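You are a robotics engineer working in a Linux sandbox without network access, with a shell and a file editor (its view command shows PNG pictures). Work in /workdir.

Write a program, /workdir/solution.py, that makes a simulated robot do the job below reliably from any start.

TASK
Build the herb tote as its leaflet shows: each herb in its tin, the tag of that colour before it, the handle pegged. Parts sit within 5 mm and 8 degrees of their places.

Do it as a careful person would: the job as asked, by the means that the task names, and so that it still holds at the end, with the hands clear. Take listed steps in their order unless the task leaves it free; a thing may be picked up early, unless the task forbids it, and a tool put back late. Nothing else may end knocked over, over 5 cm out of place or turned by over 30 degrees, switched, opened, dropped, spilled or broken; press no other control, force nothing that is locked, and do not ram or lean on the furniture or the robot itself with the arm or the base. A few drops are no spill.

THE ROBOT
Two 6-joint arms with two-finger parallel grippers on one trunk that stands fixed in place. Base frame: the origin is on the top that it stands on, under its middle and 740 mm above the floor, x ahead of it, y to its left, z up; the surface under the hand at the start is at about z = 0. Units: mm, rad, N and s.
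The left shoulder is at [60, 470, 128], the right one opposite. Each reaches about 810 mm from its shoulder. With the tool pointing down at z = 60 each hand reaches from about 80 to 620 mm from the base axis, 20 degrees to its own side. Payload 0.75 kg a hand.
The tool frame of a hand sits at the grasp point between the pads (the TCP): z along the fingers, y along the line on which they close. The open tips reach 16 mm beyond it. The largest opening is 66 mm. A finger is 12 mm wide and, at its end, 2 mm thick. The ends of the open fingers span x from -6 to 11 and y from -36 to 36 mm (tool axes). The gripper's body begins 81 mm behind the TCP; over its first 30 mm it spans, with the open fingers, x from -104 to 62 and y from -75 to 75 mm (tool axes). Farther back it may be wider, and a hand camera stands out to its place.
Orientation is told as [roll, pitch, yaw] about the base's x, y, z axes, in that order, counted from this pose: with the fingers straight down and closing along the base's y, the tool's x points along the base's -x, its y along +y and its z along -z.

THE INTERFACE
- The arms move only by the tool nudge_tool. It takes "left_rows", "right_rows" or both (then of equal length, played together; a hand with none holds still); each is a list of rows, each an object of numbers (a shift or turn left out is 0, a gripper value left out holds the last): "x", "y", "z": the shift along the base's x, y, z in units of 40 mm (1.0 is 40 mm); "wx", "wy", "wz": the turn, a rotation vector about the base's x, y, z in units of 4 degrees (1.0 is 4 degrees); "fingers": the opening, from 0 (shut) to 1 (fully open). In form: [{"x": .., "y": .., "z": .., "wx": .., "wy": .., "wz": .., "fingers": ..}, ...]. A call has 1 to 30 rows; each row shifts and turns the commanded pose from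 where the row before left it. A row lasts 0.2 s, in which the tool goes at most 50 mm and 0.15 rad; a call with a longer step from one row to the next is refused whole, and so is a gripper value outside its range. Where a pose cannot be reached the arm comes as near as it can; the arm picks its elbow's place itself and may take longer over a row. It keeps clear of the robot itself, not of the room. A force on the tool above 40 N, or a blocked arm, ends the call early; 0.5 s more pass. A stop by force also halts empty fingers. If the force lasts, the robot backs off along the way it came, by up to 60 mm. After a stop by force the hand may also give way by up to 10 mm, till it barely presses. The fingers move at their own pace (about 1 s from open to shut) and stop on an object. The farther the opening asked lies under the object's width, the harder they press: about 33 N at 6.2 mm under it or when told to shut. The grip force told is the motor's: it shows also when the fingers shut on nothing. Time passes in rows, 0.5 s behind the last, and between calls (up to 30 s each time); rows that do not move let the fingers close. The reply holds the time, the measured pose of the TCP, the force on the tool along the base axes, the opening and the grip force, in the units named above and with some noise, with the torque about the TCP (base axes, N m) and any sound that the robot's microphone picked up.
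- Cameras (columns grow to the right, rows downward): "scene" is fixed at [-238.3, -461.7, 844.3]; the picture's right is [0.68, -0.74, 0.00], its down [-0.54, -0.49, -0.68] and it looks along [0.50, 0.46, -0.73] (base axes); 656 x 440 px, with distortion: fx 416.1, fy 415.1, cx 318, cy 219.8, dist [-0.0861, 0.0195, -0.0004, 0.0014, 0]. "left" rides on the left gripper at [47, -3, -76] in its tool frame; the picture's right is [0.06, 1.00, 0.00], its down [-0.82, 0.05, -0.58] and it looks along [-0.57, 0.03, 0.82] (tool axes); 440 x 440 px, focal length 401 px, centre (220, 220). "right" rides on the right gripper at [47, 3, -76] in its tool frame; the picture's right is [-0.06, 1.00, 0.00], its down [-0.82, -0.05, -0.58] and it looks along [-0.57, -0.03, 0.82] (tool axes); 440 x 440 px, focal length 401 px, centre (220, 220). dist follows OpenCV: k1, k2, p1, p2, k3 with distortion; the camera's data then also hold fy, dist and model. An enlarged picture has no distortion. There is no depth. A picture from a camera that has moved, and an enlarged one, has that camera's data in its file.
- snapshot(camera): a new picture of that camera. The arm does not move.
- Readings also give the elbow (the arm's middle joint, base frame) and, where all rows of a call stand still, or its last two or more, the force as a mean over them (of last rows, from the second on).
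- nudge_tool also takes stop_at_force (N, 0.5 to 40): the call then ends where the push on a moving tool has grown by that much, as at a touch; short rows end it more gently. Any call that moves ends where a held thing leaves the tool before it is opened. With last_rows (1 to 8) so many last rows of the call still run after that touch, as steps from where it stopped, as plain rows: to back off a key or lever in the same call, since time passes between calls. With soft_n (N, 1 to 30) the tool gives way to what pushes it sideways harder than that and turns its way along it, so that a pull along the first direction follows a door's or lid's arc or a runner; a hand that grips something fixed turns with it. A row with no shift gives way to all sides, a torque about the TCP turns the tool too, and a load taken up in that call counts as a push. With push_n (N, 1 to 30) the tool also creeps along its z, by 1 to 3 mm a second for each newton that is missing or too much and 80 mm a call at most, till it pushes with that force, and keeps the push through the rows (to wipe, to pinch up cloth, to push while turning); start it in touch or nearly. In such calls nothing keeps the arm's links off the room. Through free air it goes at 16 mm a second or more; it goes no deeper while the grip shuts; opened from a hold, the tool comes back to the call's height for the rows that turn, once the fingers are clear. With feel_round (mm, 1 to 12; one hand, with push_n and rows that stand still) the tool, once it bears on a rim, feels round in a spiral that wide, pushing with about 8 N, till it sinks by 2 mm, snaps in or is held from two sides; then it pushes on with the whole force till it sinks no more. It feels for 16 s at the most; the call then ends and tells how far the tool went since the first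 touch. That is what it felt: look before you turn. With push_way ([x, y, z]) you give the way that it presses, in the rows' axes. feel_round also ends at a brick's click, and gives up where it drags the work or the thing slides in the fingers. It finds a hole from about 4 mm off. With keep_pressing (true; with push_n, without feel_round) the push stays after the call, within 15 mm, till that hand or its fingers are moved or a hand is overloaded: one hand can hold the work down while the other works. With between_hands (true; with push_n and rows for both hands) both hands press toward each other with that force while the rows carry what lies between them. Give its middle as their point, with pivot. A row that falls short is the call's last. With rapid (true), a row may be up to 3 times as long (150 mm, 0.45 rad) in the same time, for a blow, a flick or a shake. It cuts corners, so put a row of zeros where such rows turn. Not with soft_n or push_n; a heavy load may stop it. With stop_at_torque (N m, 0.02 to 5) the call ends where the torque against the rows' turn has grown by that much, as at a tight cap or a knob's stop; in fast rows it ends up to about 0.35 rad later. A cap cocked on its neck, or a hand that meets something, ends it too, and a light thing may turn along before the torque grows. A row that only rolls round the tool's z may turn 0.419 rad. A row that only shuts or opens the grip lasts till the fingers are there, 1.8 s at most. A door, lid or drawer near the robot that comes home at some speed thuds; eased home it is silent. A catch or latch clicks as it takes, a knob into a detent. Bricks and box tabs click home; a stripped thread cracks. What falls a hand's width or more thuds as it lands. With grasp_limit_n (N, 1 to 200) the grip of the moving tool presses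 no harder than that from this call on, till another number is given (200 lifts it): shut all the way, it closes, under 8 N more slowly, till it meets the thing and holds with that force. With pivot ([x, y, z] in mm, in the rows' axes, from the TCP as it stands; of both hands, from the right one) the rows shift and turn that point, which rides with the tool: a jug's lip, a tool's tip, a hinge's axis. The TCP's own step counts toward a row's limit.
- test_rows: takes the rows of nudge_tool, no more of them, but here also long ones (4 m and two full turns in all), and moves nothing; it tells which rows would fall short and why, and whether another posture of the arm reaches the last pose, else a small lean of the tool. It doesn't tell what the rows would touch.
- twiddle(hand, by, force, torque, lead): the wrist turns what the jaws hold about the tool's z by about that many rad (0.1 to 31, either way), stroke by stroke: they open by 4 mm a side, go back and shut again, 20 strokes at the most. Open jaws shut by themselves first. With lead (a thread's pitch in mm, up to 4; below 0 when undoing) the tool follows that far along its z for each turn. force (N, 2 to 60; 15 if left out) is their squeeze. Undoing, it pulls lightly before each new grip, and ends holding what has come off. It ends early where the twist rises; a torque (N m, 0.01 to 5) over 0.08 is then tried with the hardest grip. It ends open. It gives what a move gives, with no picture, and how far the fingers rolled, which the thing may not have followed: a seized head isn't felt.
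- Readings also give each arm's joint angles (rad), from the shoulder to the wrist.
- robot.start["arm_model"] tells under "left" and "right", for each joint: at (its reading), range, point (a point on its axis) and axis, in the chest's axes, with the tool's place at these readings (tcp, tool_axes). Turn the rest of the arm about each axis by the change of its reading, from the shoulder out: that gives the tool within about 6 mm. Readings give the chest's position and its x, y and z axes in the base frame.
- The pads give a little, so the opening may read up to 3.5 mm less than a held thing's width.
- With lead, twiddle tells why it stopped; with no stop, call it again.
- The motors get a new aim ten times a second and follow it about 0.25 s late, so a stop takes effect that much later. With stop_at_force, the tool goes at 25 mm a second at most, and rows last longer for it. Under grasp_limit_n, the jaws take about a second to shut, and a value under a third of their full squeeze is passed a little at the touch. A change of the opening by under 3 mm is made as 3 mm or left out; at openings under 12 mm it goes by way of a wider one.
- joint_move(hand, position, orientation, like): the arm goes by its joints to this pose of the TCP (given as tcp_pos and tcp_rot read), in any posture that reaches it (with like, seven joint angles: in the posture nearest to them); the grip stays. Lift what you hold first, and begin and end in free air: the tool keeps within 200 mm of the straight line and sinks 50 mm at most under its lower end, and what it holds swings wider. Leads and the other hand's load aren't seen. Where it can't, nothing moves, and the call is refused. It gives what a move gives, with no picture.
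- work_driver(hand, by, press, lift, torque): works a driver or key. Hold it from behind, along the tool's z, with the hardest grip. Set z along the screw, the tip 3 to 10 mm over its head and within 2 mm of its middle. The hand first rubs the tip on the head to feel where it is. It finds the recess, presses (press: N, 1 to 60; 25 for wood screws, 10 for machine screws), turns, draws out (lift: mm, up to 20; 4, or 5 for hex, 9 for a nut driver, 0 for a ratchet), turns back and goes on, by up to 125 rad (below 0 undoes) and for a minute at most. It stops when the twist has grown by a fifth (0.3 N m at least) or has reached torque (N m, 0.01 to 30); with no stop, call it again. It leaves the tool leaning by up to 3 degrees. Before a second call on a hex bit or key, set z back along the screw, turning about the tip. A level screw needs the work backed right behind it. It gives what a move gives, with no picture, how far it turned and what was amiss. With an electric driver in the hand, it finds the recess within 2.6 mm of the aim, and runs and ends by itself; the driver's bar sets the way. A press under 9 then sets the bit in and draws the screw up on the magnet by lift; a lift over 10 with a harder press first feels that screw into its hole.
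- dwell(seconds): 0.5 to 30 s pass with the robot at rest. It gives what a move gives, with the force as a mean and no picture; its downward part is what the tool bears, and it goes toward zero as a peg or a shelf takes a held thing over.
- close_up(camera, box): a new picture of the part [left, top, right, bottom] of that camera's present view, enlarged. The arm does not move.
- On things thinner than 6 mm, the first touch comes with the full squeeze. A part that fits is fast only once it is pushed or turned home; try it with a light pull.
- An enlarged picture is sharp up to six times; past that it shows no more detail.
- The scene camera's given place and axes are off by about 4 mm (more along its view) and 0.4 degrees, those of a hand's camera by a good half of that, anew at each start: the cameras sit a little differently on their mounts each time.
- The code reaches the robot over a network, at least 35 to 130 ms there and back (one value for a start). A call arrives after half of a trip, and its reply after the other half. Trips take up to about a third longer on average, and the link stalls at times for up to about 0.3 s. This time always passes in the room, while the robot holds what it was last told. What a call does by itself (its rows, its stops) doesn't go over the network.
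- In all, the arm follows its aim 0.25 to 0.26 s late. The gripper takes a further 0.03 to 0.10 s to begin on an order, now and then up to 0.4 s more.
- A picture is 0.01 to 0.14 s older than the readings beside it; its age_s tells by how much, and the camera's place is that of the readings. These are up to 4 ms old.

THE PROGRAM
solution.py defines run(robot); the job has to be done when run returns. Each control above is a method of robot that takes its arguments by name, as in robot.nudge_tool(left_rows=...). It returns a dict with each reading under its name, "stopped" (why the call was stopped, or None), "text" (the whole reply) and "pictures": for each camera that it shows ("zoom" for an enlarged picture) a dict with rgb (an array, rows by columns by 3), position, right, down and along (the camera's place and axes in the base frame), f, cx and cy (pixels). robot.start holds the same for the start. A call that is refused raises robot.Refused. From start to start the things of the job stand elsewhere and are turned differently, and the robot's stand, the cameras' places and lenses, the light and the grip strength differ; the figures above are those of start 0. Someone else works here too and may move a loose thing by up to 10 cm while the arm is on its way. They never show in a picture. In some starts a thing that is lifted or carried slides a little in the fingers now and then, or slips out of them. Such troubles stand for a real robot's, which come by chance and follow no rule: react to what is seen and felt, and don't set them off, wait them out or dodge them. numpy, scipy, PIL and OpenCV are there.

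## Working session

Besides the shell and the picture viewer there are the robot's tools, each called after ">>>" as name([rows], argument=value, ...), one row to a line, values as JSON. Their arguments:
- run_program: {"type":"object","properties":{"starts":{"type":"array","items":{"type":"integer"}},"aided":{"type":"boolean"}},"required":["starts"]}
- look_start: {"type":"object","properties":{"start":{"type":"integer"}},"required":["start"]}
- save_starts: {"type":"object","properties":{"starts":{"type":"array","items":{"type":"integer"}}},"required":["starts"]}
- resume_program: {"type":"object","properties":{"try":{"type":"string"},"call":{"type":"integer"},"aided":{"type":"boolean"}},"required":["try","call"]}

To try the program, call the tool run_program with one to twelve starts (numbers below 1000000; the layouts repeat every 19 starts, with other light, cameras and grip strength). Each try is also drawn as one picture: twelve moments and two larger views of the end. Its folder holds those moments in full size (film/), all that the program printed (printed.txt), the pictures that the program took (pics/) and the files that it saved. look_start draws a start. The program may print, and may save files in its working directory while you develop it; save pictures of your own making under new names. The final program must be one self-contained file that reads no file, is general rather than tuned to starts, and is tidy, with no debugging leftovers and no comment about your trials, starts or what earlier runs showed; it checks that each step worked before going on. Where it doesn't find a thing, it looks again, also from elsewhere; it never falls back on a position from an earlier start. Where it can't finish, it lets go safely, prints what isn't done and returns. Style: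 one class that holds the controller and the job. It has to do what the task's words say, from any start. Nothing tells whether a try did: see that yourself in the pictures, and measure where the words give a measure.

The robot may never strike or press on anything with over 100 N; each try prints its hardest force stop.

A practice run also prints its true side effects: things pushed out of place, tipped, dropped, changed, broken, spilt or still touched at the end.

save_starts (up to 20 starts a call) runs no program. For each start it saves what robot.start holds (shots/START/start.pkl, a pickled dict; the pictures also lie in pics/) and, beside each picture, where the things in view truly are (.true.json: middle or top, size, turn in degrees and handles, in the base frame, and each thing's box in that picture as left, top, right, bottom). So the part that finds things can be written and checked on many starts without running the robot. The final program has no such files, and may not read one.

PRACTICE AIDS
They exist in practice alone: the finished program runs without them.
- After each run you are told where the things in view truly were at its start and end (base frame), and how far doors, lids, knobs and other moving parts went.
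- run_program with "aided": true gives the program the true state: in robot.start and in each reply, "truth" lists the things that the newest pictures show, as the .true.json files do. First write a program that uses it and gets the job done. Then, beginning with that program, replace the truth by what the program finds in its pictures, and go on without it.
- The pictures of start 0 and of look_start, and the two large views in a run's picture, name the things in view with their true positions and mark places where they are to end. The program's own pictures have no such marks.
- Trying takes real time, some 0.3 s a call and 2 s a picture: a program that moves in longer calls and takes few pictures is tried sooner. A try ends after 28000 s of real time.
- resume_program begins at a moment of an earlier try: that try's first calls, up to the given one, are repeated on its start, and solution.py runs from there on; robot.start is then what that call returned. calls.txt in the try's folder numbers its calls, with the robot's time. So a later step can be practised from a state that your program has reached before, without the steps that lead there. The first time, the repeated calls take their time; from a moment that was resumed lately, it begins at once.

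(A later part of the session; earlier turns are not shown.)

>>> run_program(starts=[21,24,27,29,31,33,36,20,26,28,32,34])

```text
start 21: the program ran to its end; ended at 3787 s after 1971 calls; force stops 1, the hardest at 40 N; side effects: none; picture: runs/028_start21/film.png
truly, at the start (base frame, mm): pine tote floor middle [284.0, 0.0, 18.0], turned -90.0 degrees; four-hole tin holder middle [183.0, 273.0, 8.0], turned -180.0 degrees; green end board middle [469.0, 410.0, 115.0], turned -90.0 degrees; pine slat middle [397.0, -18.0, 22.0], turned -88.0 degrees; pink herb tag middle [583.0, 461.0, 9.0], turned -97.0 degrees; green end board middle [469.0, 345.0, 115.0], turned -90.0 degrees; pine slat middle [437.0, -17.0, 22.0], turned -88.0 degrees; chive plug middle [521.0, -257.0, 74.0], turned 26.0 degrees; basil plug middle [399.0, -301.0, 63.0], turned 112.0 degrees; blue herb tin middle [255.0, -416.0, 40.0], turned -52.0 degrees; tote handle middle [477.0, -15.0, 26.0], turned -88.0 degrees; blue herb tag middle [232.0, 388.0, 9.0], turned -51.0 degrees; red wooden peg middle [490.0, 203.0, 20.0], turned 35.0 degrees; purple sage plug middle [82.0, -110.0, 66.0], turned -125.0 degrees; red wooden peg middle [360.0, 142.0, 20.0], turned 36.0 degrees; yellow herb tin middle [137.0, 64.0, 40.0], turned 42.0 degrees
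truly, at the end (base frame, mm): pine tote floor middle [284.0, 3.0, 18.0], turned -90.0 degrees; four-hole tin holder middle [283.0, 4.0, 22.0], turned -90.0 degrees; green end board middle [285.0, -148.0, 124.0], turned -90.0 degrees; pine slat middle [327.0, 3.0, 73.0], turned -90.0 degrees; pink herb tag middle [242.0, 35.0, 89.0], turned -90.0 degrees; green end board middle [284.0, 154.0, 124.0], turned -90.0 degrees; pine slat middle [242.0, 3.0, 73.0], turned -90.0 degrees; chive plug middle [284.0, -27.0, 92.0], turned -62.0 degrees; tote handle middle [285.0, 3.0, 207.0], turned -90.0 degrees; red wooden peg middle [284.0, 171.0, 212.0], turned 44.0 degrees; purple sage plug middle [282.0, 35.0, 84.0], turned -125.0 degrees; red wooden peg middle [285.0, -164.0, 212.0], turned 105.0 degrees; yellow herb tin middle [284.0, -28.0, 54.0], turned 42.0 degrees; yellow herb tag middle [241.0, -29.0, 89.0], turned -90.0 degrees; white herb tin middle [282.0, -92.0, 54.0], turned 179.0 degrees; parsley plug middle [281.0, -92.0, 77.0], turned 36.0 degrees
left: [] 1971

start 24: the program ran to its end; ended at 3679 s after 1862 calls; force stops 0; side effects: none; picture: runs/028_start24/film.png
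truly, at the start (base frame, mm): pine tote floor middle [299.0, 104.0, 18.0], turned -93.0 degrees; four-hole tin holder middle [269.0, 435.0, 8.0], turned -90.0 degrees; green end board middle [469.0, 510.0, 115.0], turned -90.0 degrees; pine slat middle [403.0, 103.0, 22.0], turned -94.0 degrees; pink herb tag middle [319.0, 579.0, 10.0], turned 147.0 degrees; green end board middle [469.0, 445.0, 115.0], turned -90.0 degrees; pine slat middle [443.0, 100.0, 22.0], turned -94.0 degrees; chive plug middle [366.0, -320.0, 74.0], turned -147.0 degrees; basil plug middle [73.0, -60.0, 63.0], turned -94.0 degrees; blue herb tin middle [244.0, -135.0, 40.0], turned -50.0 degrees; tote handle middle [483.0, 97.0, 26.0], turned -94.0 degrees; blue herb tag middle [200.0, 327.0, 8.0], turned -103.0 degrees; red wooden peg middle [429.0, 574.0, 20.0], turned 114.0 degrees; red wooden peg middle [493.0, 314.0, 20.0], turned 168.0 degrees; yellow herb tin middle [107.0, -166.0, 40.0], turned -180.0 degrees; pink herb tin middle [266.0, -326.0, 40.0], turned -93.0 degrees
truly, at the end (base frame, mm): pine tote floor middle [299.0, 105.0, 18.0], turned -93.0 degrees; four-hole tin holder middle [298.0, 105.0, 22.0], turned -93.0 degrees; green end board middle [292.0, -46.0, 124.0], turned 87.0 degrees; pine slat middle [257.0, 107.0, 73.0], turned 87.0 degrees; pink herb tag middle [257.0, 140.0, 89.0], turned -93.0 degrees; green end board middle [306.0, 256.0, 124.0], turned -93.0 degrees; pine slat middle [342.0, 103.0, 73.0], turned -93.0 degrees; chive plug middle [297.0, 73.0, 92.0], turned -91.0 degrees; basil plug middle [304.0, 200.0, 81.0], turned 82.0 degrees; blue herb tin middle [303.0, 202.0, 54.0], turned 22.0 degrees; tote handle middle [299.0, 103.0, 207.0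], turned -92.0 degrees; blue herb tag middle [260.0, 206.0, 89.0], turned -93.0 degrees; red wooden peg middle [307.0, 269.0, 212.0], turned 111.0 degrees; purple sage plug middle [299.0, 139.0, 84.0], turned -120.0 degrees; red wooden peg middle [292.0, -64.0, 212.0], turned 163.0 degrees; yellow herb tin middle [297.0, 74.0, 54.0], turned -167.0 degrees
1574 handle it did not come to rest in its place
left: [] 1862

start 27: the program ran to its end; ended at 4437 s after 2254 calls; force stops 0; side effects: none; picture: runs/028_start27/film.png
truly, at the start (base frame, mm): pine tote floor middle [195.0, 14.0, 18.0], turned 122.0 degrees; four-hole tin holder middle [256.0, 340.0, 8.0], turned -91.0 degrees; green end board middle [469.0, 410.0, 115.0], turned -90.0 degrees; pine slat middle [364.0, -5.0, 22.0], turned -88.0 degrees; pink herb tag middle [584.0, 386.0, 9.0], turned -3.0 degrees; green end board middle [469.0, 345.0, 115.0], turned -90.0 degrees; pine slat middle [404.0, -4.0, 22.0], turned -88.0 degrees; chive plug middle [417.0, -391.0, 74.0], turned 101.0 degrees; basil plug middle [314.0, -507.0, 63.0], turned -39.0 degrees; blue herb tin middle [139.0, -316.0, 40.0], turned -23.0 degrees; tote handle middle [444.0, -2.0, 26.0], turned -88.0 degrees; blue herb tag middle [379.0, 504.0, 9.0], turned 75.0 degrees; red wooden peg middle [577.0, 239.0, 20.0], turned -52.0 degrees; purple sage plug middle [570.0, -305.0, 66.0], turned -160.0 degrees; red wooden peg middle [174.0, 248.0, 20.0], turned -63.0 degrees; yellow herb tin middle [257.0, -331.0, 40.0], turned -39.0 degrees
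truly, at the end (base frame, mm): pine tote floor middle [194.0, 16.0, 18.0], turned 122.0 degrees; four-hole tin holder middle [193.0, 17.0, 22.0], turned -58.0 degrees; green end board middle [274.0, -112.0, 124.0], turned -58.0 degrees; pine slat middle [230.0, 39.0, 73.0], turned -58.0 degrees; pink herb tag middle [139.0, 22.0, 89.0], turned -58.0 degrees; green end board middle [114.0, 145.0, 124.0], turned 122.0 degrees; pine slat middle [158.0, -6.0, 73.0], turned -58.0 degrees; chive plug middle [210.0, -12.0, 92.0], turned -104.0 degrees; basil plug middle [141.0, 97.0, 81.0], turned -123.0 degrees; blue herb tin middle [141.0, 98.0, 54.0], turned -140.0 degrees; tote handle middle [194.0, 17.0, 207.0], turned -58.0 degrees; blue herb tag middle [106.0, 76.0, 89.0], turned -58.0 degrees; red wooden peg middle [106.0, 159.0, 212.0], turned -13.0 degrees; purple sage plug middle [174.0, 44.0, 84.0], turned -95.0 degrees; red wooden peg middle [281.0, -125.0, 212.0], turned 57.0 degrees; yellow herb tin middle [211.0, -11.0, 54.0], turned 81.0 degrees
1502 white tag it was not found
1611 white tag it was not found
1721 white tag it did not come to rest in its place
1729 white tag it did not come to rest in its place
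left: [] 2254

start 29: the program ran to its end; ended at 3546 s after 1943 calls; force stops 0; side effects: none; picture: runs/028_start29/film.png
truly, at the start (base frame, mm): pine tote floor middle [284.0, 0.0, 18.0], turned -90.0 degrees; four-hole tin holder middle [272.0, 377.0, 8.0], turned -91.0 degrees; green end board middle [475.0, 411.0, 115.0], turned -87.0 degrees; pine slat middle [409.0, -15.0, 22.0], turned -86.0 degrees; pink herb tag middle [509.0, 475.0, 9.0], turned -149.0 degrees; green end board middle [478.0, 346.0, 115.0], turned -87.0 degrees; pine slat middle [449.0, -12.0, 22.0], turned -86.0 degrees; chive plug middle [560.0, -365.0, 74.0], turned -76.0 degrees; basil plug middle [356.0, -457.0, 63.0], turned -123.0 degrees; blue herb tin middle [58.0, -285.0, 40.0], turned 65.0 degrees; tote handle middle [489.0, -10.0, 26.0], turned -86.0 degrees; blue herb tag middle [253.0, 409.0, 12.0], turned 89.0 degrees; red wooden peg middle [612.0, 298.0, 20.0], turned -34.0 degrees; purple sage plug middle [455.0, -238.0, 66.0], turned -173.0 degrees; red wooden peg middle [288.0, 204.0, 20.0], turned -49.0 degrees; yellow herb tin middle [131.0, -92.0, 40.0], turned 150.0 degrees
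truly, at the end (base frame, mm): pine tote floor middle [284.0, 1.0, 18.0], turned -90.0 degrees; four-hole tin holder middle [285.0, 2.0, 22.0], turned -90.0 degrees; green end board middle [284.0, -151.0, 124.0], turned -90.0 degrees; pine slat middle [326.0, 1.0, 73.0], turned -90.0 degrees; pink herb tag middle [241.0, 32.0, 89.0], turned -90.0 degrees; green end board middle [284.0, 153.0, 124.0], turned -90.0 degrees; pine slat middle [242.0, 1.0, 73.0], turned -90.0 degrees; chive plug middle [285.0, -31.0, 92.0], turned -30.0 degrees; basil plug middle [284.0, 97.0, 81.0], turned 105.0 degrees; blue herb tin middle [285.0, 97.0, 54.0], turned -85.0 degrees; tote handle middle [285.0, 1.0, 207.0], turned -90.0 degrees; blue herb tag middle [240.0, 97.0, 89.0], turned -90.0 degrees; red wooden peg middle [285.0, 168.0, 212.0], turned -46.0 degrees; purple sage plug middle [284.0, 32.0, 84.0], turned 139.0 degrees; red wooden peg middle [285.0, -166.0, 212.0], turned -44.0 degrees; yellow herb tin middle [284.0, -30.0, 54.0], turned 150.0 degrees
left: [] 1943

start 31: the program ran to its end; ended at 3868 s after 1990 calls; force stops 0; side effects: none; picture: runs/028_start31/film.png
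truly, at the start (base frame, mm): pine tote floor middle [206.0, 26.0, 18.0], turned 124.0 degrees; four-hole tin holder middle [109.0, 280.0, 8.0], turned -170.0 degrees; green end board middle [462.0, 397.0, 115.0], turned -89.0 degrees; pine slat middle [390.0, -11.0, 22.0], turned -89.0 degrees; pink herb tag middle [223.0, 420.0, 9.0], turned -10.0 degrees; green end board middle [464.0, 332.0, 115.0], turned -89.0 degrees; pine slat middle [430.0, -11.0, 22.0], turned -89.0 degrees; chive plug middle [478.0, -333.0, 74.0], turned -168.0 degrees; basil plug middle [376.0, -328.0, 63.0], turned -57.0 degrees; blue herb tin middle [288.0, -331.0, 40.0], turned 86.0 degrees; tote handle middle [470.0, -10.0, 26.0], turned -89.0 degrees; blue herb tag middle [430.0, 481.0, 9.0], turned 119.0 degrees; red wooden peg middle [274.0, 482.0, 20.0], turned -131.0 degrees; purple sage plug middle [414.0, -238.0, 66.0], turned -100.0 degrees; red wooden peg middle [578.0, 263.0, 20.0], turned -9.0 degrees; yellow herb tin middle [310.0, -226.0, 40.0], turned 100.0 degrees
truly, at the end (base frame, mm): pine tote floor middle [206.0, 26.0, 18.0], turned 124.0 degrees; four-hole tin holder middle [206.0, 26.0, 22.0], turned 124.0 degrees; green end board middle [292.0, -98.0, 124.0], turned -56.0 degrees; pine slat middle [240.0, 50.0, 73.0], turned -56.0 degrees; pink herb tag middle [153.0, 29.0, 89.0], turned -56.0 degrees; green end board middle [120.0, 151.0, 124.0], turned 125.0 degrees; pine slat middle [171.0, 3.0, 73.0], turned -56.0 degrees; chive plug middle [225.0, 0.0, 92.0], turned -89.0 degrees; basil plug middle [152.0, 106.0, 81.0], turned 91.0 degrees; blue herb tin middle [152.0, 105.0, 54.0], turned -105.0 degrees; tote handle middle [206.0, 26.0, 207.0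], turned -55.0 degrees; blue herb tag middle [118.0, 80.0, 89.0], turned -56.0 degrees; red wooden peg middle [111.0, 163.0, 212.0], turned -66.0 degrees; purple sage plug middle [189.0, 52.0, 84.0], turned 35.0 degrees; red wooden peg middle [302.0, -112.0, 212.0], turned 19.0 degrees; yellow herb tin middle [224.0, 1.0, 54.0], turned -90.0 degrees
716 chives it slipped out of the fingers
left: [] 1990

start 33: the program ran to its end; ended at 3905 s after 1960 calls; force stops 0; side effects: none; picture: runs/028_start33/film.png
truly, at the start (base frame, mm): pine tote floor middle [279.0, 101.0, 18.0], turned -90.0 degrees; four-hole tin holder middle [269.0, 435.0, 8.0], turned -90.0 degrees; green end board middle [468.0, 508.0, 115.0], turned -93.0 degrees; pine slat middle [407.0, 94.0, 22.0], turned -98.0 degrees; pink herb tag middle [322.0, 325.0, 15.0], turned 89.0 degrees; green end board middle [464.0, 443.0, 115.0], turned -93.0 degrees; pine slat middle [447.0, 88.0, 22.0], turned -98.0 degrees; chive plug middle [79.0, -183.0, 74.0], turned -3.0 degrees; basil plug middle [396.0, -289.0, 63.0], turned -136.0 degrees; blue herb tin middle [526.0, -252.0, 40.0], turned 59.0 degrees; tote handle middle [486.0, 82.0, 26.0], turned -98.0 degrees; blue herb tag middle [206.0, 535.0, 10.0], turned -22.0 degrees; red wooden peg middle [473.0, 543.0, 24.0], turned -129.0 degrees; purple sage plug middle [488.0, -152.0, 66.0], turned 63.0 degrees; red wooden peg middle [478.0, 576.0, 20.0], turned 168.0 degrees; yellow herb tin middle [328.0, -144.0, 40.0], turned 2.0 degrees
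truly, at the end (base frame, mm): pine tote floor middle [279.0, 101.0, 18.0], turned -90.0 degrees; four-hole tin holder middle [279.0, 101.0, 22.0], turned -89.0 degrees; green end board middle [279.0, 253.0, 124.0], turned -90.0 degrees; pine slat middle [322.0, 101.0, 73.0], turned -90.0 degrees; pink herb tag middle [236.0, 132.0, 89.0], turned -90.0 degrees; green end board middle [280.0, -50.0, 124.0], turned -90.0 degrees; pine slat middle [237.0, 101.0, 73.0], turned 90.0 degrees; chive plug middle [277.0, 71.0, 92.0], turned 133.0 degrees; basil plug middle [278.0, 197.0, 81.0], turned -61.0 degrees; blue herb tin middle [278.0, 197.0, 54.0], turned 13.0 degrees; tote handle middle [279.0, 101.0, 207.0], turned -90.0 degrees; blue herb tag middle [236.0, 197.0, 89.0], turned -90.0 degrees; red wooden peg middle [281.0, 268.0, 212.0], turned -131.0 degrees; purple sage plug middle [277.0, 133.0, 84.0], turned 17.0 degrees; red wooden peg middle [279.0, -66.0, 212.0], turned 129.0 degrees; yellow herb tin middle [278.0, 70.0, 54.0], turned -42.0 degrees
left: [] 1960

start 36: the program ran to its end; ended at 3883 s after 2027 calls; force stops 0; side effects: none; picture: runs/028_start36/film.png
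truly, at the start (base frame, mm): pine tote floor middle [297.0, 15.0, 18.0], turned -93.0 degrees; four-hole tin holder middle [272.0, 338.0, 8.0], turned -88.0 degrees; green end board middle [469.0, 410.0, 115.0], turned -90.0 degrees; pine slat middle [404.0, -9.0, 22.0], turned -90.0 degrees; pink herb tag middle [585.0, 348.0, 9.0], turned -30.0 degrees; green end board middle [469.0, 345.0, 115.0], turned -90.0 degrees; pine slat middle [444.0, -9.0, 22.0], turned -90.0 degrees; chive plug middle [120.0, -218.0, 74.0], turned 29.0 degrees; basil plug middle [301.0, -416.0, 63.0], turned -115.0 degrees; blue herb tin middle [379.0, -382.0, 40.0], turned 5.0 degrees; tote handle middle [484.0, -9.0, 26.0], turned -90.0 degrees; blue herb tag middle [165.0, 158.0, 9.0], turned 73.0 degrees; red wooden peg middle [437.0, 205.0, 20.0], turned -117.0 degrees; red wooden peg middle [354.0, 500.0, 20.0], turned -25.0 degrees; yellow herb tin middle [136.0, -315.0, 40.0], turned 39.0 degrees; pink herb tin middle [462.0, -341.0, 40.0], turned 89.0 degrees
truly, at the end (base frame, mm): pine tote floor middle [297.0, 15.0, 18.0], turned -93.0 degrees; four-hole tin holder middle [298.0, 16.0, 22.0], turned -93.0 degrees; green end board middle [288.0, -136.0, 124.0], turned -93.0 degrees; pine slat middle [339.0, 12.0, 73.0], turned -94.0 degrees; pink herb tag middle [256.0, 51.0, 89.0], turned -94.0 degrees; green end board middle [307.0, 165.0, 124.0], turned -93.0 degrees; pine slat middle [255.0, 17.0, 73.0], turned -94.0 degrees; chive plug middle [294.0, -14.0, 92.0], turned -124.0 degrees; basil plug middle [306.0, 111.0, 81.0], turned 30.0 degrees; blue herb tin middle [305.0, 112.0, 54.0], turned -89.0 degrees; tote handle middle [297.0, 14.0, 207.0], turned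 -94.0 degrees; blue herb tag middle [261.0, 110.0, 89.0], turned -94.0 degrees; red wooden peg middle [308.0, 180.0, 212.0], turned 43.0 degrees; purple sage plug middle [298.0, 47.0, 84.0], turned 125.0 degrees; red wooden peg middle [286.0, -152.0, 212.0], turned -57.0 degrees; yellow herb tin middle [295.0, -15.0, 54.0], turned -9.0 degrees
1740 handle it did not come to rest in its place
left: [] 2027

start 20: the program ran to its end; ended at 3883 s after 2022 calls; force stops 0; side effects: none; picture: runs/028_start20/film.png
truly, at the start (base frame, mm): pine tote floor middle [242.0, 52.0, 18.0], turned -86.0 degrees; four-hole tin holder middle [212.0, 418.0, 8.0], turned -92.0 degrees; green end board middle [426.0, 447.0, 115.0], turned -90.0 degrees; pine slat middle [367.0, 50.0, 22.0], turned -95.0 degrees; pink herb tag middle [398.0, 566.0, 9.0], turned -36.0 degrees; green end board middle [426.0, 382.0, 115.0], turned -90.0 degrees; pine slat middle [407.0, 46.0, 22.0], turned -95.0 degrees; chive plug middle [206.0, -302.0, 74.0], turned -89.0 degrees; basil plug middle [462.0, -206.0, 63.0], turned -97.0 degrees; blue herb tin middle [131.0, -106.0, 40.0], turned -167.0 degrees; tote handle middle [447.0, 42.0, 26.0], turned -95.0 degrees; blue herb tag middle [325.0, 536.0, 8.0], turned 172.0 degrees; purple sage plug middle [415.0, -302.0, 66.0], turned -106.0 degrees; red wooden peg middle [518.0, 323.0, 20.0], turned -107.0 degrees; yellow herb tin middle [206.0, -416.0, 40.0], turned 29.0 degrees; pink herb tin middle [346.0, -194.0, 40.0], turned 84.0 degrees
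truly, at the end (base frame, mm): pine tote floor middle [241.0, 52.0, 18.0], turned -86.0 degrees; four-hole tin holder middle [240.0, 51.0, 22.0], turned -86.0 degrees; green end board middle [251.0, -99.0, 124.0], turned -86.0 degrees; pine slat middle [283.0, 55.0, 73.0], turned 94.0 degrees; pink herb tag middle [197.0, 81.0, 89.0], turned -86.0 degrees; green end board middle [232.0, 201.0, 124.0], turned -86.0 degrees; pine slat middle [199.0, 49.0, 73.0], turned -86.0 degrees; chive plug middle [241.0, 19.0, 92.0], turned 139.0 degrees; basil plug middle [234.0, 147.0, 81.0], turned 4.0 degrees; blue herb tin middle [235.0, 147.0, 54.0], turned -149.0 degrees; tote handle middle [240.0, 50.0, 207.0], turned -86.0 degrees; blue herb tag middle [192.0, 147.0, 89.0], turned -86.0 degrees; red wooden peg middle [251.0, -117.0, 212.0], turned -126.0 degrees; purple sage plug middle [240.0, 83.0, 84.0], turned -161.0 degrees; red wooden peg middle [230.0, 216.0, 212.0], turned -104.0 degrees; yellow herb tin middle [243.0, 20.0, 54.0], turned -102.0 degrees
1280 yellow tag the fingers met something
1402 yellow tag the fingers met something
left: [] 2022

start 26: the program ran to its end; ended at 3563 s after 1805 calls; force stops 0; side effects: none; picture: runs/028_start26/film.png
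truly, at the start (base frame, mm): pine tote floor middle [308.0, 4.0, 18.0], turned -87.0 degrees; four-hole tin holder middle [275.0, 326.0, 8.0], turned -87.0 degrees; green end board middle [458.0, 402.0, 115.0], turned -84.0 degrees; pine slat middle [404.0, -6.0, 22.0], turned -90.0 degrees; green end board middle [465.0, 337.0, 115.0], turned -84.0 degrees; pine slat middle [444.0, -6.0, 22.0], turned -90.0 degrees; chive plug middle [468.0, -242.0, 74.0], turned -148.0 degrees; basil plug middle [167.0, -333.0, 63.0], turned -25.0 degrees; blue herb tin middle [288.0, -459.0, 40.0], turned 127.0 degrees; tote handle middle [484.0, -6.0, 26.0], turned -90.0 degrees; blue herb tag middle [140.0, 234.0, 9.0], turned 133.0 degrees; red wooden peg middle [480.0, 483.0, 20.0], turned -84.0 degrees; purple sage plug middle [262.0, -269.0, 66.0], turned 161.0 degrees; red wooden peg middle [123.0, 54.0, 20.0], turned 41.0 degrees; yellow herb tin middle [342.0, -219.0, 40.0], turned 98.0 degrees; pink herb tin middle [440.0, -336.0, 40.0], turned -117.0 degrees
truly, at the end (base frame, mm): pine tote floor middle [308.0, 4.0, 18.0], turned -87.0 degrees; four-hole tin holder middle [307.0, 3.0, 22.0], turned 93.0 degrees; green end board middle [301.0, 155.0, 124.0], turned -87.0 degrees; pine slat middle [351.0, 7.0, 73.0], turned -87.0 degrees; pink herb tag middle [264.0, 34.0, 89.0], turned -87.0 degrees; green end board middle [316.0, -147.0, 124.0], turned -87.0 degrees; pine slat middle [266.0, 2.0, 73.0], turned 93.0 degrees; chive plug middle [308.0, -30.0, 92.0], turned 146.0 degrees; basil plug middle [301.0, 100.0, 81.0], turned 73.0 degrees; blue herb tin middle [302.0, 99.0, 54.0], turned 70.0 degrees; tote handle middle [309.0, 3.0, 207.0], turned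 -87.0 degrees; blue herb tag middle [261.0, 99.0, 89.0], turned -87.0 degrees; red wooden peg middle [301.0, 170.0, 212.0], turned -80.0 degrees; purple sage plug middle [304.0, 34.0, 84.0], turned 44.0 degrees; red wooden peg middle [318.0, -163.0, 212.0], turned 16.0 degrees; yellow herb tin middle [309.0, -29.0, 54.0], turned 177.0 degrees
left: [] 1805

start 28: the program ran to its end; ended at 4398 s after 2224 calls; force stops 0; side effects: ht handle is still touched; picture: runs/028_start28/film.png
truly, at the start (base frame, mm): pine tote floor middle [263.0, 178.0, 18.0], turned -90.0 degrees; four-hole tin holder middle [269.0, 535.0, 8.0], turned -90.0 degrees; green end board middle [472.0, 637.0, 115.0], turned -93.0 degrees; pine slat middle [404.0, 195.0, 22.0], turned -87.0 degrees; pink herb tag middle [168.0, 563.0, 9.0], turned 71.0 degrees; green end board middle [468.0, 572.0, 115.0], turned -93.0 degrees; pine slat middle [444.0, 197.0, 22.0], turned -87.0 degrees; chive plug middle [583.0, -67.0, 74.0], turned -82.0 degrees; basil plug middle [115.0, -277.0, 63.0], turned 38.0 degrees; blue herb tin middle [287.0, -132.0, 40.0], turned -115.0 degrees; tote handle middle [520.0, 154.0, 9.0], turned -89.0 degrees; blue herb tag middle [596.0, 630.0, 9.0], turned -63.0 degrees; red wooden peg middle [110.0, 350.0, 20.0], turned 19.0 degrees; purple sage plug middle [522.0, -181.0, 66.0], turned -31.0 degrees; red wooden peg middle [334.0, 693.0, 20.0], turned -176.0 degrees; yellow herb tin middle [408.0, -215.0, 40.0], turned -43.0 degrees
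truly, at the end (base frame, mm): pine tote floor middle [264.0, 209.0, 18.0], turned -91.0 degrees; four-hole tin holder middle [264.0, 208.0, 22.0], turned -91.0 degrees; green end board middle [261.0, 54.0, 124.0], turned -91.0 degrees; pine slat middle [307.0, 207.0, 73.0], turned 89.0 degrees; pink herb tag middle [223.0, 241.0, 89.0], turned -91.0 degrees; green end board middle [268.0, 360.0, 124.0], turned -91.0 degrees; pine slat middle [222.0, 209.0, 73.0], turned 89.0 degrees; chive plug middle [262.0, 173.0, 92.0], turned -126.0 degrees; basil plug middle [266.0, 305.0, 81.0], turned 40.0 degrees; blue herb tin middle [266.0, 304.0, 54.0], turned -31.0 degrees; tote handle middle [269.0, 232.0, 264.0], turned 88.0 degrees; blue herb tag middle [224.0, 305.0, 89.0], turned -91.0 degrees; red wooden peg middle [110.0, 350.0, 20.0], turned 19.0 degrees; purple sage plug middle [263.0, 239.0, 84.0], turned 7.0 degrees; red wooden peg middle [334.0, 693.0, 20.0], turned -176.0 degrees; yellow herb tin middle [263.0, 175.0, 54.0], turned 24.0 degrees
601 basil it sat badly in the fingers
633 basil it sat badly in the fingers
1002 slat 1 it did not come to rest in its place
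1976 handle it would not go in
2044 handle its place was lost from sight
2124 handle the fingers missed it
gave up 2224

start 32: the program ran to its end; ended at 3914 s after 2039 calls; force stops 0; side effects: none; picture: runs/028_start32/film.png
truly, at the start (base frame, mm): pine tote floor middle [190.0, -6.0, 18.0], turned 89.0 degrees; four-hole tin holder middle [268.0, 328.0, 8.0], turned -89.0 degrees; green end board middle [494.0, 433.0, 115.0], turned -86.0 degrees; pine slat middle [402.0, 21.0, 22.0], turned -90.0 degrees; pink herb tag middle [166.0, 359.0, 9.0], turned 86.0 degrees; green end board middle [498.0, 368.0, 115.0], turned -86.0 degrees; pine slat middle [442.0, 21.0, 22.0], turned -90.0 degrees; chive plug middle [474.0, -441.0, 74.0], turned -74.0 degrees; basil plug middle [324.0, -489.0, 63.0], turned 52.0 degrees; blue herb tin middle [444.0, -256.0, 40.0], turned 89.0 degrees; tote handle middle [482.0, 21.0, 26.0], turned -90.0 degrees; blue herb tag middle [343.0, 518.0, 9.0], turned -51.0 degrees; red wooden peg middle [341.0, 94.0, 20.0], turned 7.0 degrees; purple sage plug middle [321.0, 14.0, 66.0], turned -127.0 degrees; red wooden peg middle [412.0, 496.0, 20.0], turned -163.0 degrees; yellow herb tin middle [522.0, -345.0, 40.0], turned 178.0 degrees
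truly, at the end (base frame, mm): pine tote floor middle [192.0, -29.0, 18.0], turned 90.0 degrees; four-hole tin holder middle [192.0, -30.0, 22.0], turned 90.0 degrees; green end board middle [191.0, -181.0, 124.0], turned -90.0 degrees; pine slat middle [235.0, -29.0, 73.0], turned -90.0 degrees; pink herb tag middle [148.0, 2.0, 89.0], turned -90.0 degrees; green end board middle [193.0, 122.0, 124.0], turned -90.0 degrees; pine slat middle [149.0, -29.0, 73.0], turned -90.0 degrees; chive plug middle [193.0, -62.0, 92.0], turned 42.0 degrees; basil plug middle [193.0, 65.0, 81.0], turned -57.0 degrees; blue herb tin middle [193.0, 65.0, 54.0], turned -15.0 degrees; tote handle middle [192.0, -29.0, 207.0], turned -91.0 degrees; blue herb tag middle [150.0, 66.0, 89.0], turned -90.0 degrees; red wooden peg middle [194.0, 138.0, 212.0], turned 69.0 degrees; purple sage plug middle [193.0, 1.0, 84.0], turned -94.0 degrees; red wooden peg middle [191.0, -196.0, 212.0], turned 171.0 degrees; yellow herb tin middle [192.0, -62.0, 54.0], turned -168.0 degrees
1510 handle its place was lost from sight
1524 handle its place was lost from sight
1610 handle its place was lost from sight
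left: [] 2039

start 34: the program ran to its end; ended at 3849 s after 1982 calls; force stops 0; side effects: none; picture: runs/028_start34/film.png
truly, at the start (base frame, mm): pine tote floor middle [234.0, 50.0, 18.0], turned -90.0 degrees; four-hole tin holder middle [71.0, 223.0, 8.0], turned -118.0 degrees; green end board middle [407.0, 433.0, 115.0], turned -87.0 degrees; pine slat middle [373.0, 37.0, 22.0], turned -92.0 degrees; pink herb tag middle [333.0, 524.0, 9.0], turned -120.0 degrees; green end board middle [410.0, 368.0, 115.0], turned -87.0 degrees; pine slat middle [412.0, 36.0, 22.0], turned -92.0 degrees; chive plug middle [387.0, -213.0, 74.0], turned -148.0 degrees; basil plug middle [395.0, -335.0, 63.0], turned -109.0 degrees; blue herb tin middle [295.0, -439.0, 40.0], turned 11.0 degrees; tote handle middle [455.0, -36.0, 26.0], turned -88.0 degrees; blue herb tag middle [275.0, 382.0, 21.0], turned -132.0 degrees; red wooden peg middle [536.0, 350.0, 20.0], turned -18.0 degrees; purple sage plug middle [143.0, -115.0, 66.0], turned 83.0 degrees; red wooden peg middle [201.0, 287.0, 20.0], turned -143.0 degrees; yellow herb tin middle [32.0, -149.0, 40.0], turned 92.0 degrees
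truly, at the end (base frame, mm): pine tote floor middle [235.0, 50.0, 18.0], turned -90.0 degrees; four-hole tin holder middle [236.0, 51.0, 22.0], turned -90.0 degrees; green end board middle [235.0, 202.0, 124.0], turned -90.0 degrees; pine slat middle [277.0, 50.0, 73.0], turned -90.0 degrees; pink herb tag middle [193.0, 79.0, 89.0], turned -90.0 degrees; green end board middle [235.0, -101.0, 124.0], turned -90.0 degrees; pine slat middle [193.0, 50.0, 73.0], turned -90.0 degrees; chive plug middle [236.0, 19.0, 92.0], turned 153.0 degrees; basil plug middle [236.0, 145.0, 81.0], turned -52.0 degrees; blue herb tin middle [235.0, 146.0, 54.0], turned 160.0 degrees; tote handle middle [234.0, 49.0, 207.0], turned -90.0 degrees; blue herb tag middle [193.0, 145.0, 89.0], turned -90.0 degrees; red wooden peg middle [234.0, -118.0, 212.0], turned 166.0 degrees; purple sage plug middle [236.0, 83.0, 84.0], turned -155.0 degrees; red wooden peg middle [235.0, 216.0, 212.0], turned -77.0 degrees; yellow herb tin middle [236.0, 20.0, 54.0], turned -164.0 degrees
1237 pink tag it did not come to rest in its place
left: [] 1982
```

```bash
cd /workdir; cat dev/lg.sh; grep -h -o '"name": "parsley[^}]*' shots/*/pics/*.true.json | head -2; W=210 dev/lg.sh 028_start28 1745 1980 'settle|fingers' | head -120
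```

```text
#!/bin/bash
# lg.sh RUN FROM TO : log lines between call numbers, without noise
awk -v a=$2 -v b=$3 '$1>=a && $1<=b' /workdir/runs/$1/log.txt | grep -v -E "${4:-settle|shares}" | sed -E 's/^ *([0-9]+) +[0-9]+ +/\1 /; s/ +/ /g; s/\[ /[/g; s/ \]/]/g; s/-0\. /0 /g; s/\. / /g; s/ \[floor[^]]*\]\]//' | cut -c1-${W:-170}
1747 fit#197 slrr [handle s0.46 n330 d[-1.1 3.2 -0.7 -0.1 0.3 0.3]] [board 1 s0.62 n320 d[0.4 0.8 -0.4 -0.1 -0.1 -0.]] [board 2 s0.00 n0 d[0 0 0 0 0 0.]]
1747 fit#198 slrr [handle s0.48 n351 d[0.2 -1.3 -0.2 0.1 0.1 -0.1]] [board 1 s0.60 n322 d[-0.2 0.3 -0.1 0 -0.1 -0.]] [board 2 s0.00 n0 d[0 0 0 0 0 0.]]
1747 line_up handle = 3.61
1753 fit#199 slr [handle s0.51 n234 d[-0.3 -1.1 0 0.2 0.5 -0.4]] [board 1 s0.66 n235 d[0.3 0.6 -0.1 0 0 -0.]] [board 2 s0.00 n0 d[0 0 0 0 0 0.]]
1753 line_up handle = 1.29
1766 advance short 0.6 err [0.2 -0.5 1.2 -0.4 0 0.1] F [2.8 -6.2 2.2] w 13.0
1769 fit#200 slr [handle s0.51 n184 d[0 0.8 1.1 -0.2 0.6 0.]] [board 1 s0.69 n207 d[0.3 3.7 -0.2 -2 0.1 0.1]] [board 2 s0.00 n0 d[0 0 0 0 0 0.]]
1769 fit#201 slr [handle s0.52 n182 d[0.5 -0.9 0.9 1.1 0 -0.2]] [board 1 s0.68 n209 d[0 0.1 -0.2 -0.1 0 0.]] [board 2 s0.00 n0 d[0 0 0 0 0 0.]]
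1769 line_up handle = 2.73
1769 < thread False
1769 > thread handle left 0.60
1779 fit#202 slrrr [handle s0.53 n443 d[-0.2 0.8 2.8 -1.3 -0.8 -0.1]] [board 1 s0.61 n381 d[0.2 -1.5 0.1 0.8 0.1 -0.]] [board 2 s0.00 n0 d[0 0 0 0 0 0.]]
1779 fit#203 slrrr [handle s0.51 n426 d[-0.1 -0.1 0 0.1 -0.1 0.]] [board 1 s0.61 n382 d[0.2 0.3 0.1 -0.1 0.1 0.]] [board 2 s0.00 n0 d[0 0 0 0 0 0.]]
1779 line_up handle = 4.81
1790 fit#204 slrrr [handle s0.56 n429 d[0 -3.5 0.5 0 -0.5 0.6]] [board 1 s0.57 n400 d[0.1 -0.5 -0.3 0.6 -0.1 -0.1]] [board 2 s0.00 n0 d[0 0 0 0 0 0.]]
1790 fit#205 slrrr [handle s0.55 n406 d[0 0 -0.1 -0.1 -0.2 0.1]] [board 1 s0.58 n400 d[0 -0.4 0.1 0.2 0 0.]] [board 2 s0.00 n0 d[0 0 0 0 0 0.]]
1790 line_up handle = 5.58
1799 fit#206 slrrr [handle s0.53 n408 d[1.3 -1.5 -0.2 0.3 -0.4 0.4]] [board 1 s0.57 n403 d[-0.6 -0.9 0.8 0 0 0.2]] [board 2 s0.00 n0 d[0 0 0 0 0 0.]]
1799 fit#207 slrrr [handle s0.55 n408 d[0.4 -0.1 -0.1 0 0 -0.2]] [board 1 s0.58 n404 d[-0.1 -0.9 0.3 0.3 0 0.1]] [board 2 s0.00 n0 d[0 0 0 0 0 0.]]
1799 line_up handle = 1.83
1814 advance short 2.4 err [-2.6 -2.3 0.6 -0.2 0 -0.6] F [3 -8 -0.9] w 13.0
1817 fit#208 slr [handle s0.49 n163 d[-0.5 2.4 0.9 -0.1 0.8 -0.2]] [board 1 s0.67 n228 d[1.1 4.2 -0.2 -2.4 0.1 0.3]] [board 2 s0.00 n0 d[0 0 0 0 0 0.]]
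1817 fit#209 slr [handle s0.54 n190 d[-0.3 1.1 0 0.1 0.1 0.1]] [board 1 s0.67 n231 d[0.2 0.1 0 0 0 0.]] [board 2 s0.00 n0 d[0 0 0 0 0 0.]]
1817 line_up handle = 2.88
1817 < thread False
1817 > thread handle left 0.80
1823 fit#210 slrr [handle s0.53 n317 d[-0.5 1.7 1.3 -0.4 1.5 -0.5]] [board 1 s0.62 n313 d[0 -6 0.4 3.1 0 0.2]] [board 2 s0.00 n0 d[0 0 0 0 0 0.]]
1823 line_up handle = 3.27
1835 fit#211 slrrr [handle s0.44 n413 d[1 -2.8 -2 0.5 -0.7 0.4]] [board 1 s0.58 n374 d[-0.8 0 0.4 -0.1 0 -0.2]] [board 2 s0.00 n0 d[0 0 0 0 0 0.]]
1835 fit#212 slrrr [handle s0.46 n406 d[0.3 -0.3 0 0 -0.1 -0.2]] [board 1 s0.59 n377 d[-0.5 -0.7 0.2 0.2 -0.1 -0.]] [board 2 s0.00 n0 d[0 0 0 0 0 0.]]
1835 line_up handle = 7.59
1842 fit#213 slrr [handle s0.50 n330 d[-0.3 0.9 -1.3 -0.4 0.8 0.2]] [board 1 s0.61 n297 d[-0.6 0.4 0.1 -0.2 0 -0.2]] [board 2 s0.00 n0 d[0 0 0 0 0 0.]]
1842 fit#214 slrr [handle s0.51 n331 d[0.4 -1.2 0.1 -0.1 0.1 -0.2]] [board 1 s0.62 n296 d[-0.3 0 0 0 0 -0.]] [board 2 s0.00 n0 d[0 0 0 0 0 0.]]
1842 line_up handle = 3.43
1852 fit#215 slrrr [handle s0.54 n421 d[-0.9 1.9 0.2 -0.2 -0.4 -0.]] [board 1 s0.60 n376 d[0.7 -0.1 0 -0.1 0.1 0.]] [board 2 s0.00 n0 d[0 0 0 0 0 0.]]
1852 fit#216 slrrr [handle s0.54 n420 d[0.1 -0.7 0.2 0 0 -0.1]] [board 1 s0.61 n377 d[0 0.2 0 -0.1 0 -0.]] [board 2 s0.00 n0 d[0 0 0 0 0 0.]]
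1852 line_up handle = 2.65
1870 advance short 1.5 err [-0.8 -1.3 1.5 -0.5 0 -0.2] F [0.1 -4.4 2.5] w 13.0
1873 fit#217 slr [handle s0.50 n203 d[0.2 1.9 0.8 -0.2 -0.9 0.1]] [board 1 s0.65 n209 d[0 4.4 -0.3 -2.7 -0.2 0.2]] [board 2 s0.00 n0 d[0 0 0 0 0 0.]]
1873 line_up handle = 2.91
1873 < thread False
1873 > thread handle left 1
1886 fit#218 slrrr [handle s0.48 n421 d[0.5 -1.1 0.3 -0.4 -0.9 0.1]] [board 1 s0.60 n422 d[0.6 -2.6 0.1 1.3 0.1 -0.]] [board 2 s0.00 n0 d[0 0 0 0 0 0.]]
1886 fit#219 slrrr [handle s0.49 n390 d[0.2 -0.6 -0.2 0.3 -0.1 0.]] [board 1 s0.61 n421 d[0 -0.1 -0.1 0 0 -0.]] [board 2 s0.00 n0 d[0 0 0 0 0 0.]]
1886 line_up handle = 4.04
1893 fit#220 slrr [handle s0.48 n321 d[-0.8 1.9 0.6 -0.6 0.4 -0.5]] [board 1 s0.59 n279 d[0.2 0.4 -0.2 0.1 -0.1 0.]] [board 2 s0.00 n0 d[0 0 0 0 0 0.]]
1893 fit#221 slrr [handle s0.49 n320 d[-0.1 0.5 -0.3 0 0 -0.2]] [board 1 s0.59 n279 d[-0.1 -0.2 0.1 0.1 0 0.]] [board 2 s0.00 n0 d[0 0 0 0 0 0.]]
1893 line_up handle = 3.02
1897 fit#222 slr [handle s0.46 n241 d[0.3 -0.7 -3 0.8 0.9 -0.]] [board 1 s0.62 n234 d[-0.4 0.2 0.2 0 0.2 -0.]] [board 2 s0.00 n0 d[0 0 0 0 0 0.]]
1897 fit#223 slr [handle s0.48 n233 d[0.7 -2.1 -0.1 -0.1 0 -0.1]] [board 1 s0.61 n231 d[0.2 0.4 0.1 -0.2 0.2 0.]] [board 2 s0.00 n0 d[0 0 0 0 0 0.]]
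1897 line_up handle = 5.13
1909 fit#224 slrrr [handle s0.43 n402 d[0.3 3 -0.8 1.2 -0.4 -0.2]] [board 1 s0.60 n408 d[-0.6 -1 0.3 0.1 0 0.2]] [board 2 s0.00 n0 d[0 0 0 0 0 0.]]
1909 fit#225 slrrr [handle s0.44 n402 d[0.2 0.3 -0.1 0.6 -0.2 -0.2]] [board 1 s0.60 n404 d[-0.2 -0.1 0 0 0 0.]] [board 2 s0.00 n0 d[0 0 0 0 0 0.]]
1909 line_up handle = 4.69
1928 advance short 0.9 err [-0.8 -0.7 1.3 -0.2 -0.2 -0.5] F [2.9 -8.2 3.] w 13.0
1933 fit#226 slrr [handle s0.48 n249 d[0.3 1.8 2 -1.5 -0.8 0.]] [board 1 s0.57 n263 d[0.4 1.4 -0.6 -1 0.2 0.5]] [board 2 s0.00 n0 d[0 0 0 0 0 0.]]
1933 fit#227 slrr [handle s0.53 n286 d[-0.1 0 0.4 0.1 -0.1 0.1]] [board 1 s0.59 n262 d[0 0.1 -0.1 0 0 0.]] [board 2 s0.00 n0 d[0 0 0 0 0 0.]]
1933 line_up handle = 5.09
1933 < thread False
1933 > thread handle left 1.30
1947 fit#228 slrrrr [handle s0.51 n514 d[-0.5 -0.2 -0.9 0.1 0.1 0.3]] [board 1 s0.58 n477 d[0.7 -0.6 0.6 0.6 0 0.1]] [board 2 s0.00 n0 d[0 0 0 0 0 0.]]
1947 line_up handle = 1.97
1952 advance short 0.6 err [-2.7 -0.6 0.1 0 0 -0.7] F [1.8 -7 -0.4] w 13.0
1955 fit#229 slr [handle s0.44 n192 d[0 1.6 0 -0.2 0.3 -0.3]] [board 1 s0.68 n173 d[-0.3 1.2 -0.3 -0.6 0 0.1]] [board 2 s0.00 n0 d[0 0 0 0 0 0.]]
1955 fit#230 slr [handle s0.52 n192 d[-0.1 0.3 0.5 -0.2 0.1 0.]] [board 1 s0.69 n175 d[0.1 0.5 -0.2 -0.2 0 0.]] [board 2 s0.00 n0 d[0 0 0 0 0 0.]]
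1955 line_up handle = 2.95
1955 < thread False
1955 > thread handle left 1
1961 fit#231 slrr [handle s0.50 n301 d[-0.2 0 0.2 0.1 -0.1 0.]] [board 1 s0.64 n274 d[0.2 -2 0.3 1.3 0 0.1]] [board 2 s0.00 n0 d[0 0 0 0 0 0.]]
1961 line_up handle = 0.65
1971 advance short 1.2 err [-2.4 -1.3 -0.8 0 0.1 -0.5] F [0 -2.9 1.9] w 13.0
1974 fit#232 slr [handle s0.51 n187 d[0.1 0.9 -0.1 -0.3 -0.3 0.1]] [board 1 s0.68 n178 d[-0.1 1.9 -0.3 -1 -0.1 0.1]] [board 2 s0.00 n0 d[0 0 0 0 0 0.]]
1974 fit#233 slr [handle s0.54 n207 d[-0.1 1.1 -0.4 0 0 -0.]] [board 1 s0.65 n174 d[-0.6 -0.8 0.2 0.3 -0.2 0.]] [board 2 s0.00 n0 d[0 0 0 0 0 0.]]
1974 line_up handle = 2.07
1974 < thread False
1976 TROUBLE handle it would not go in
1976 plan handle give 0 (0.2, ['left w18 k0 at[-4 -1 3.] z[0 0.1 -1.]'])
1976 > put handle left
```

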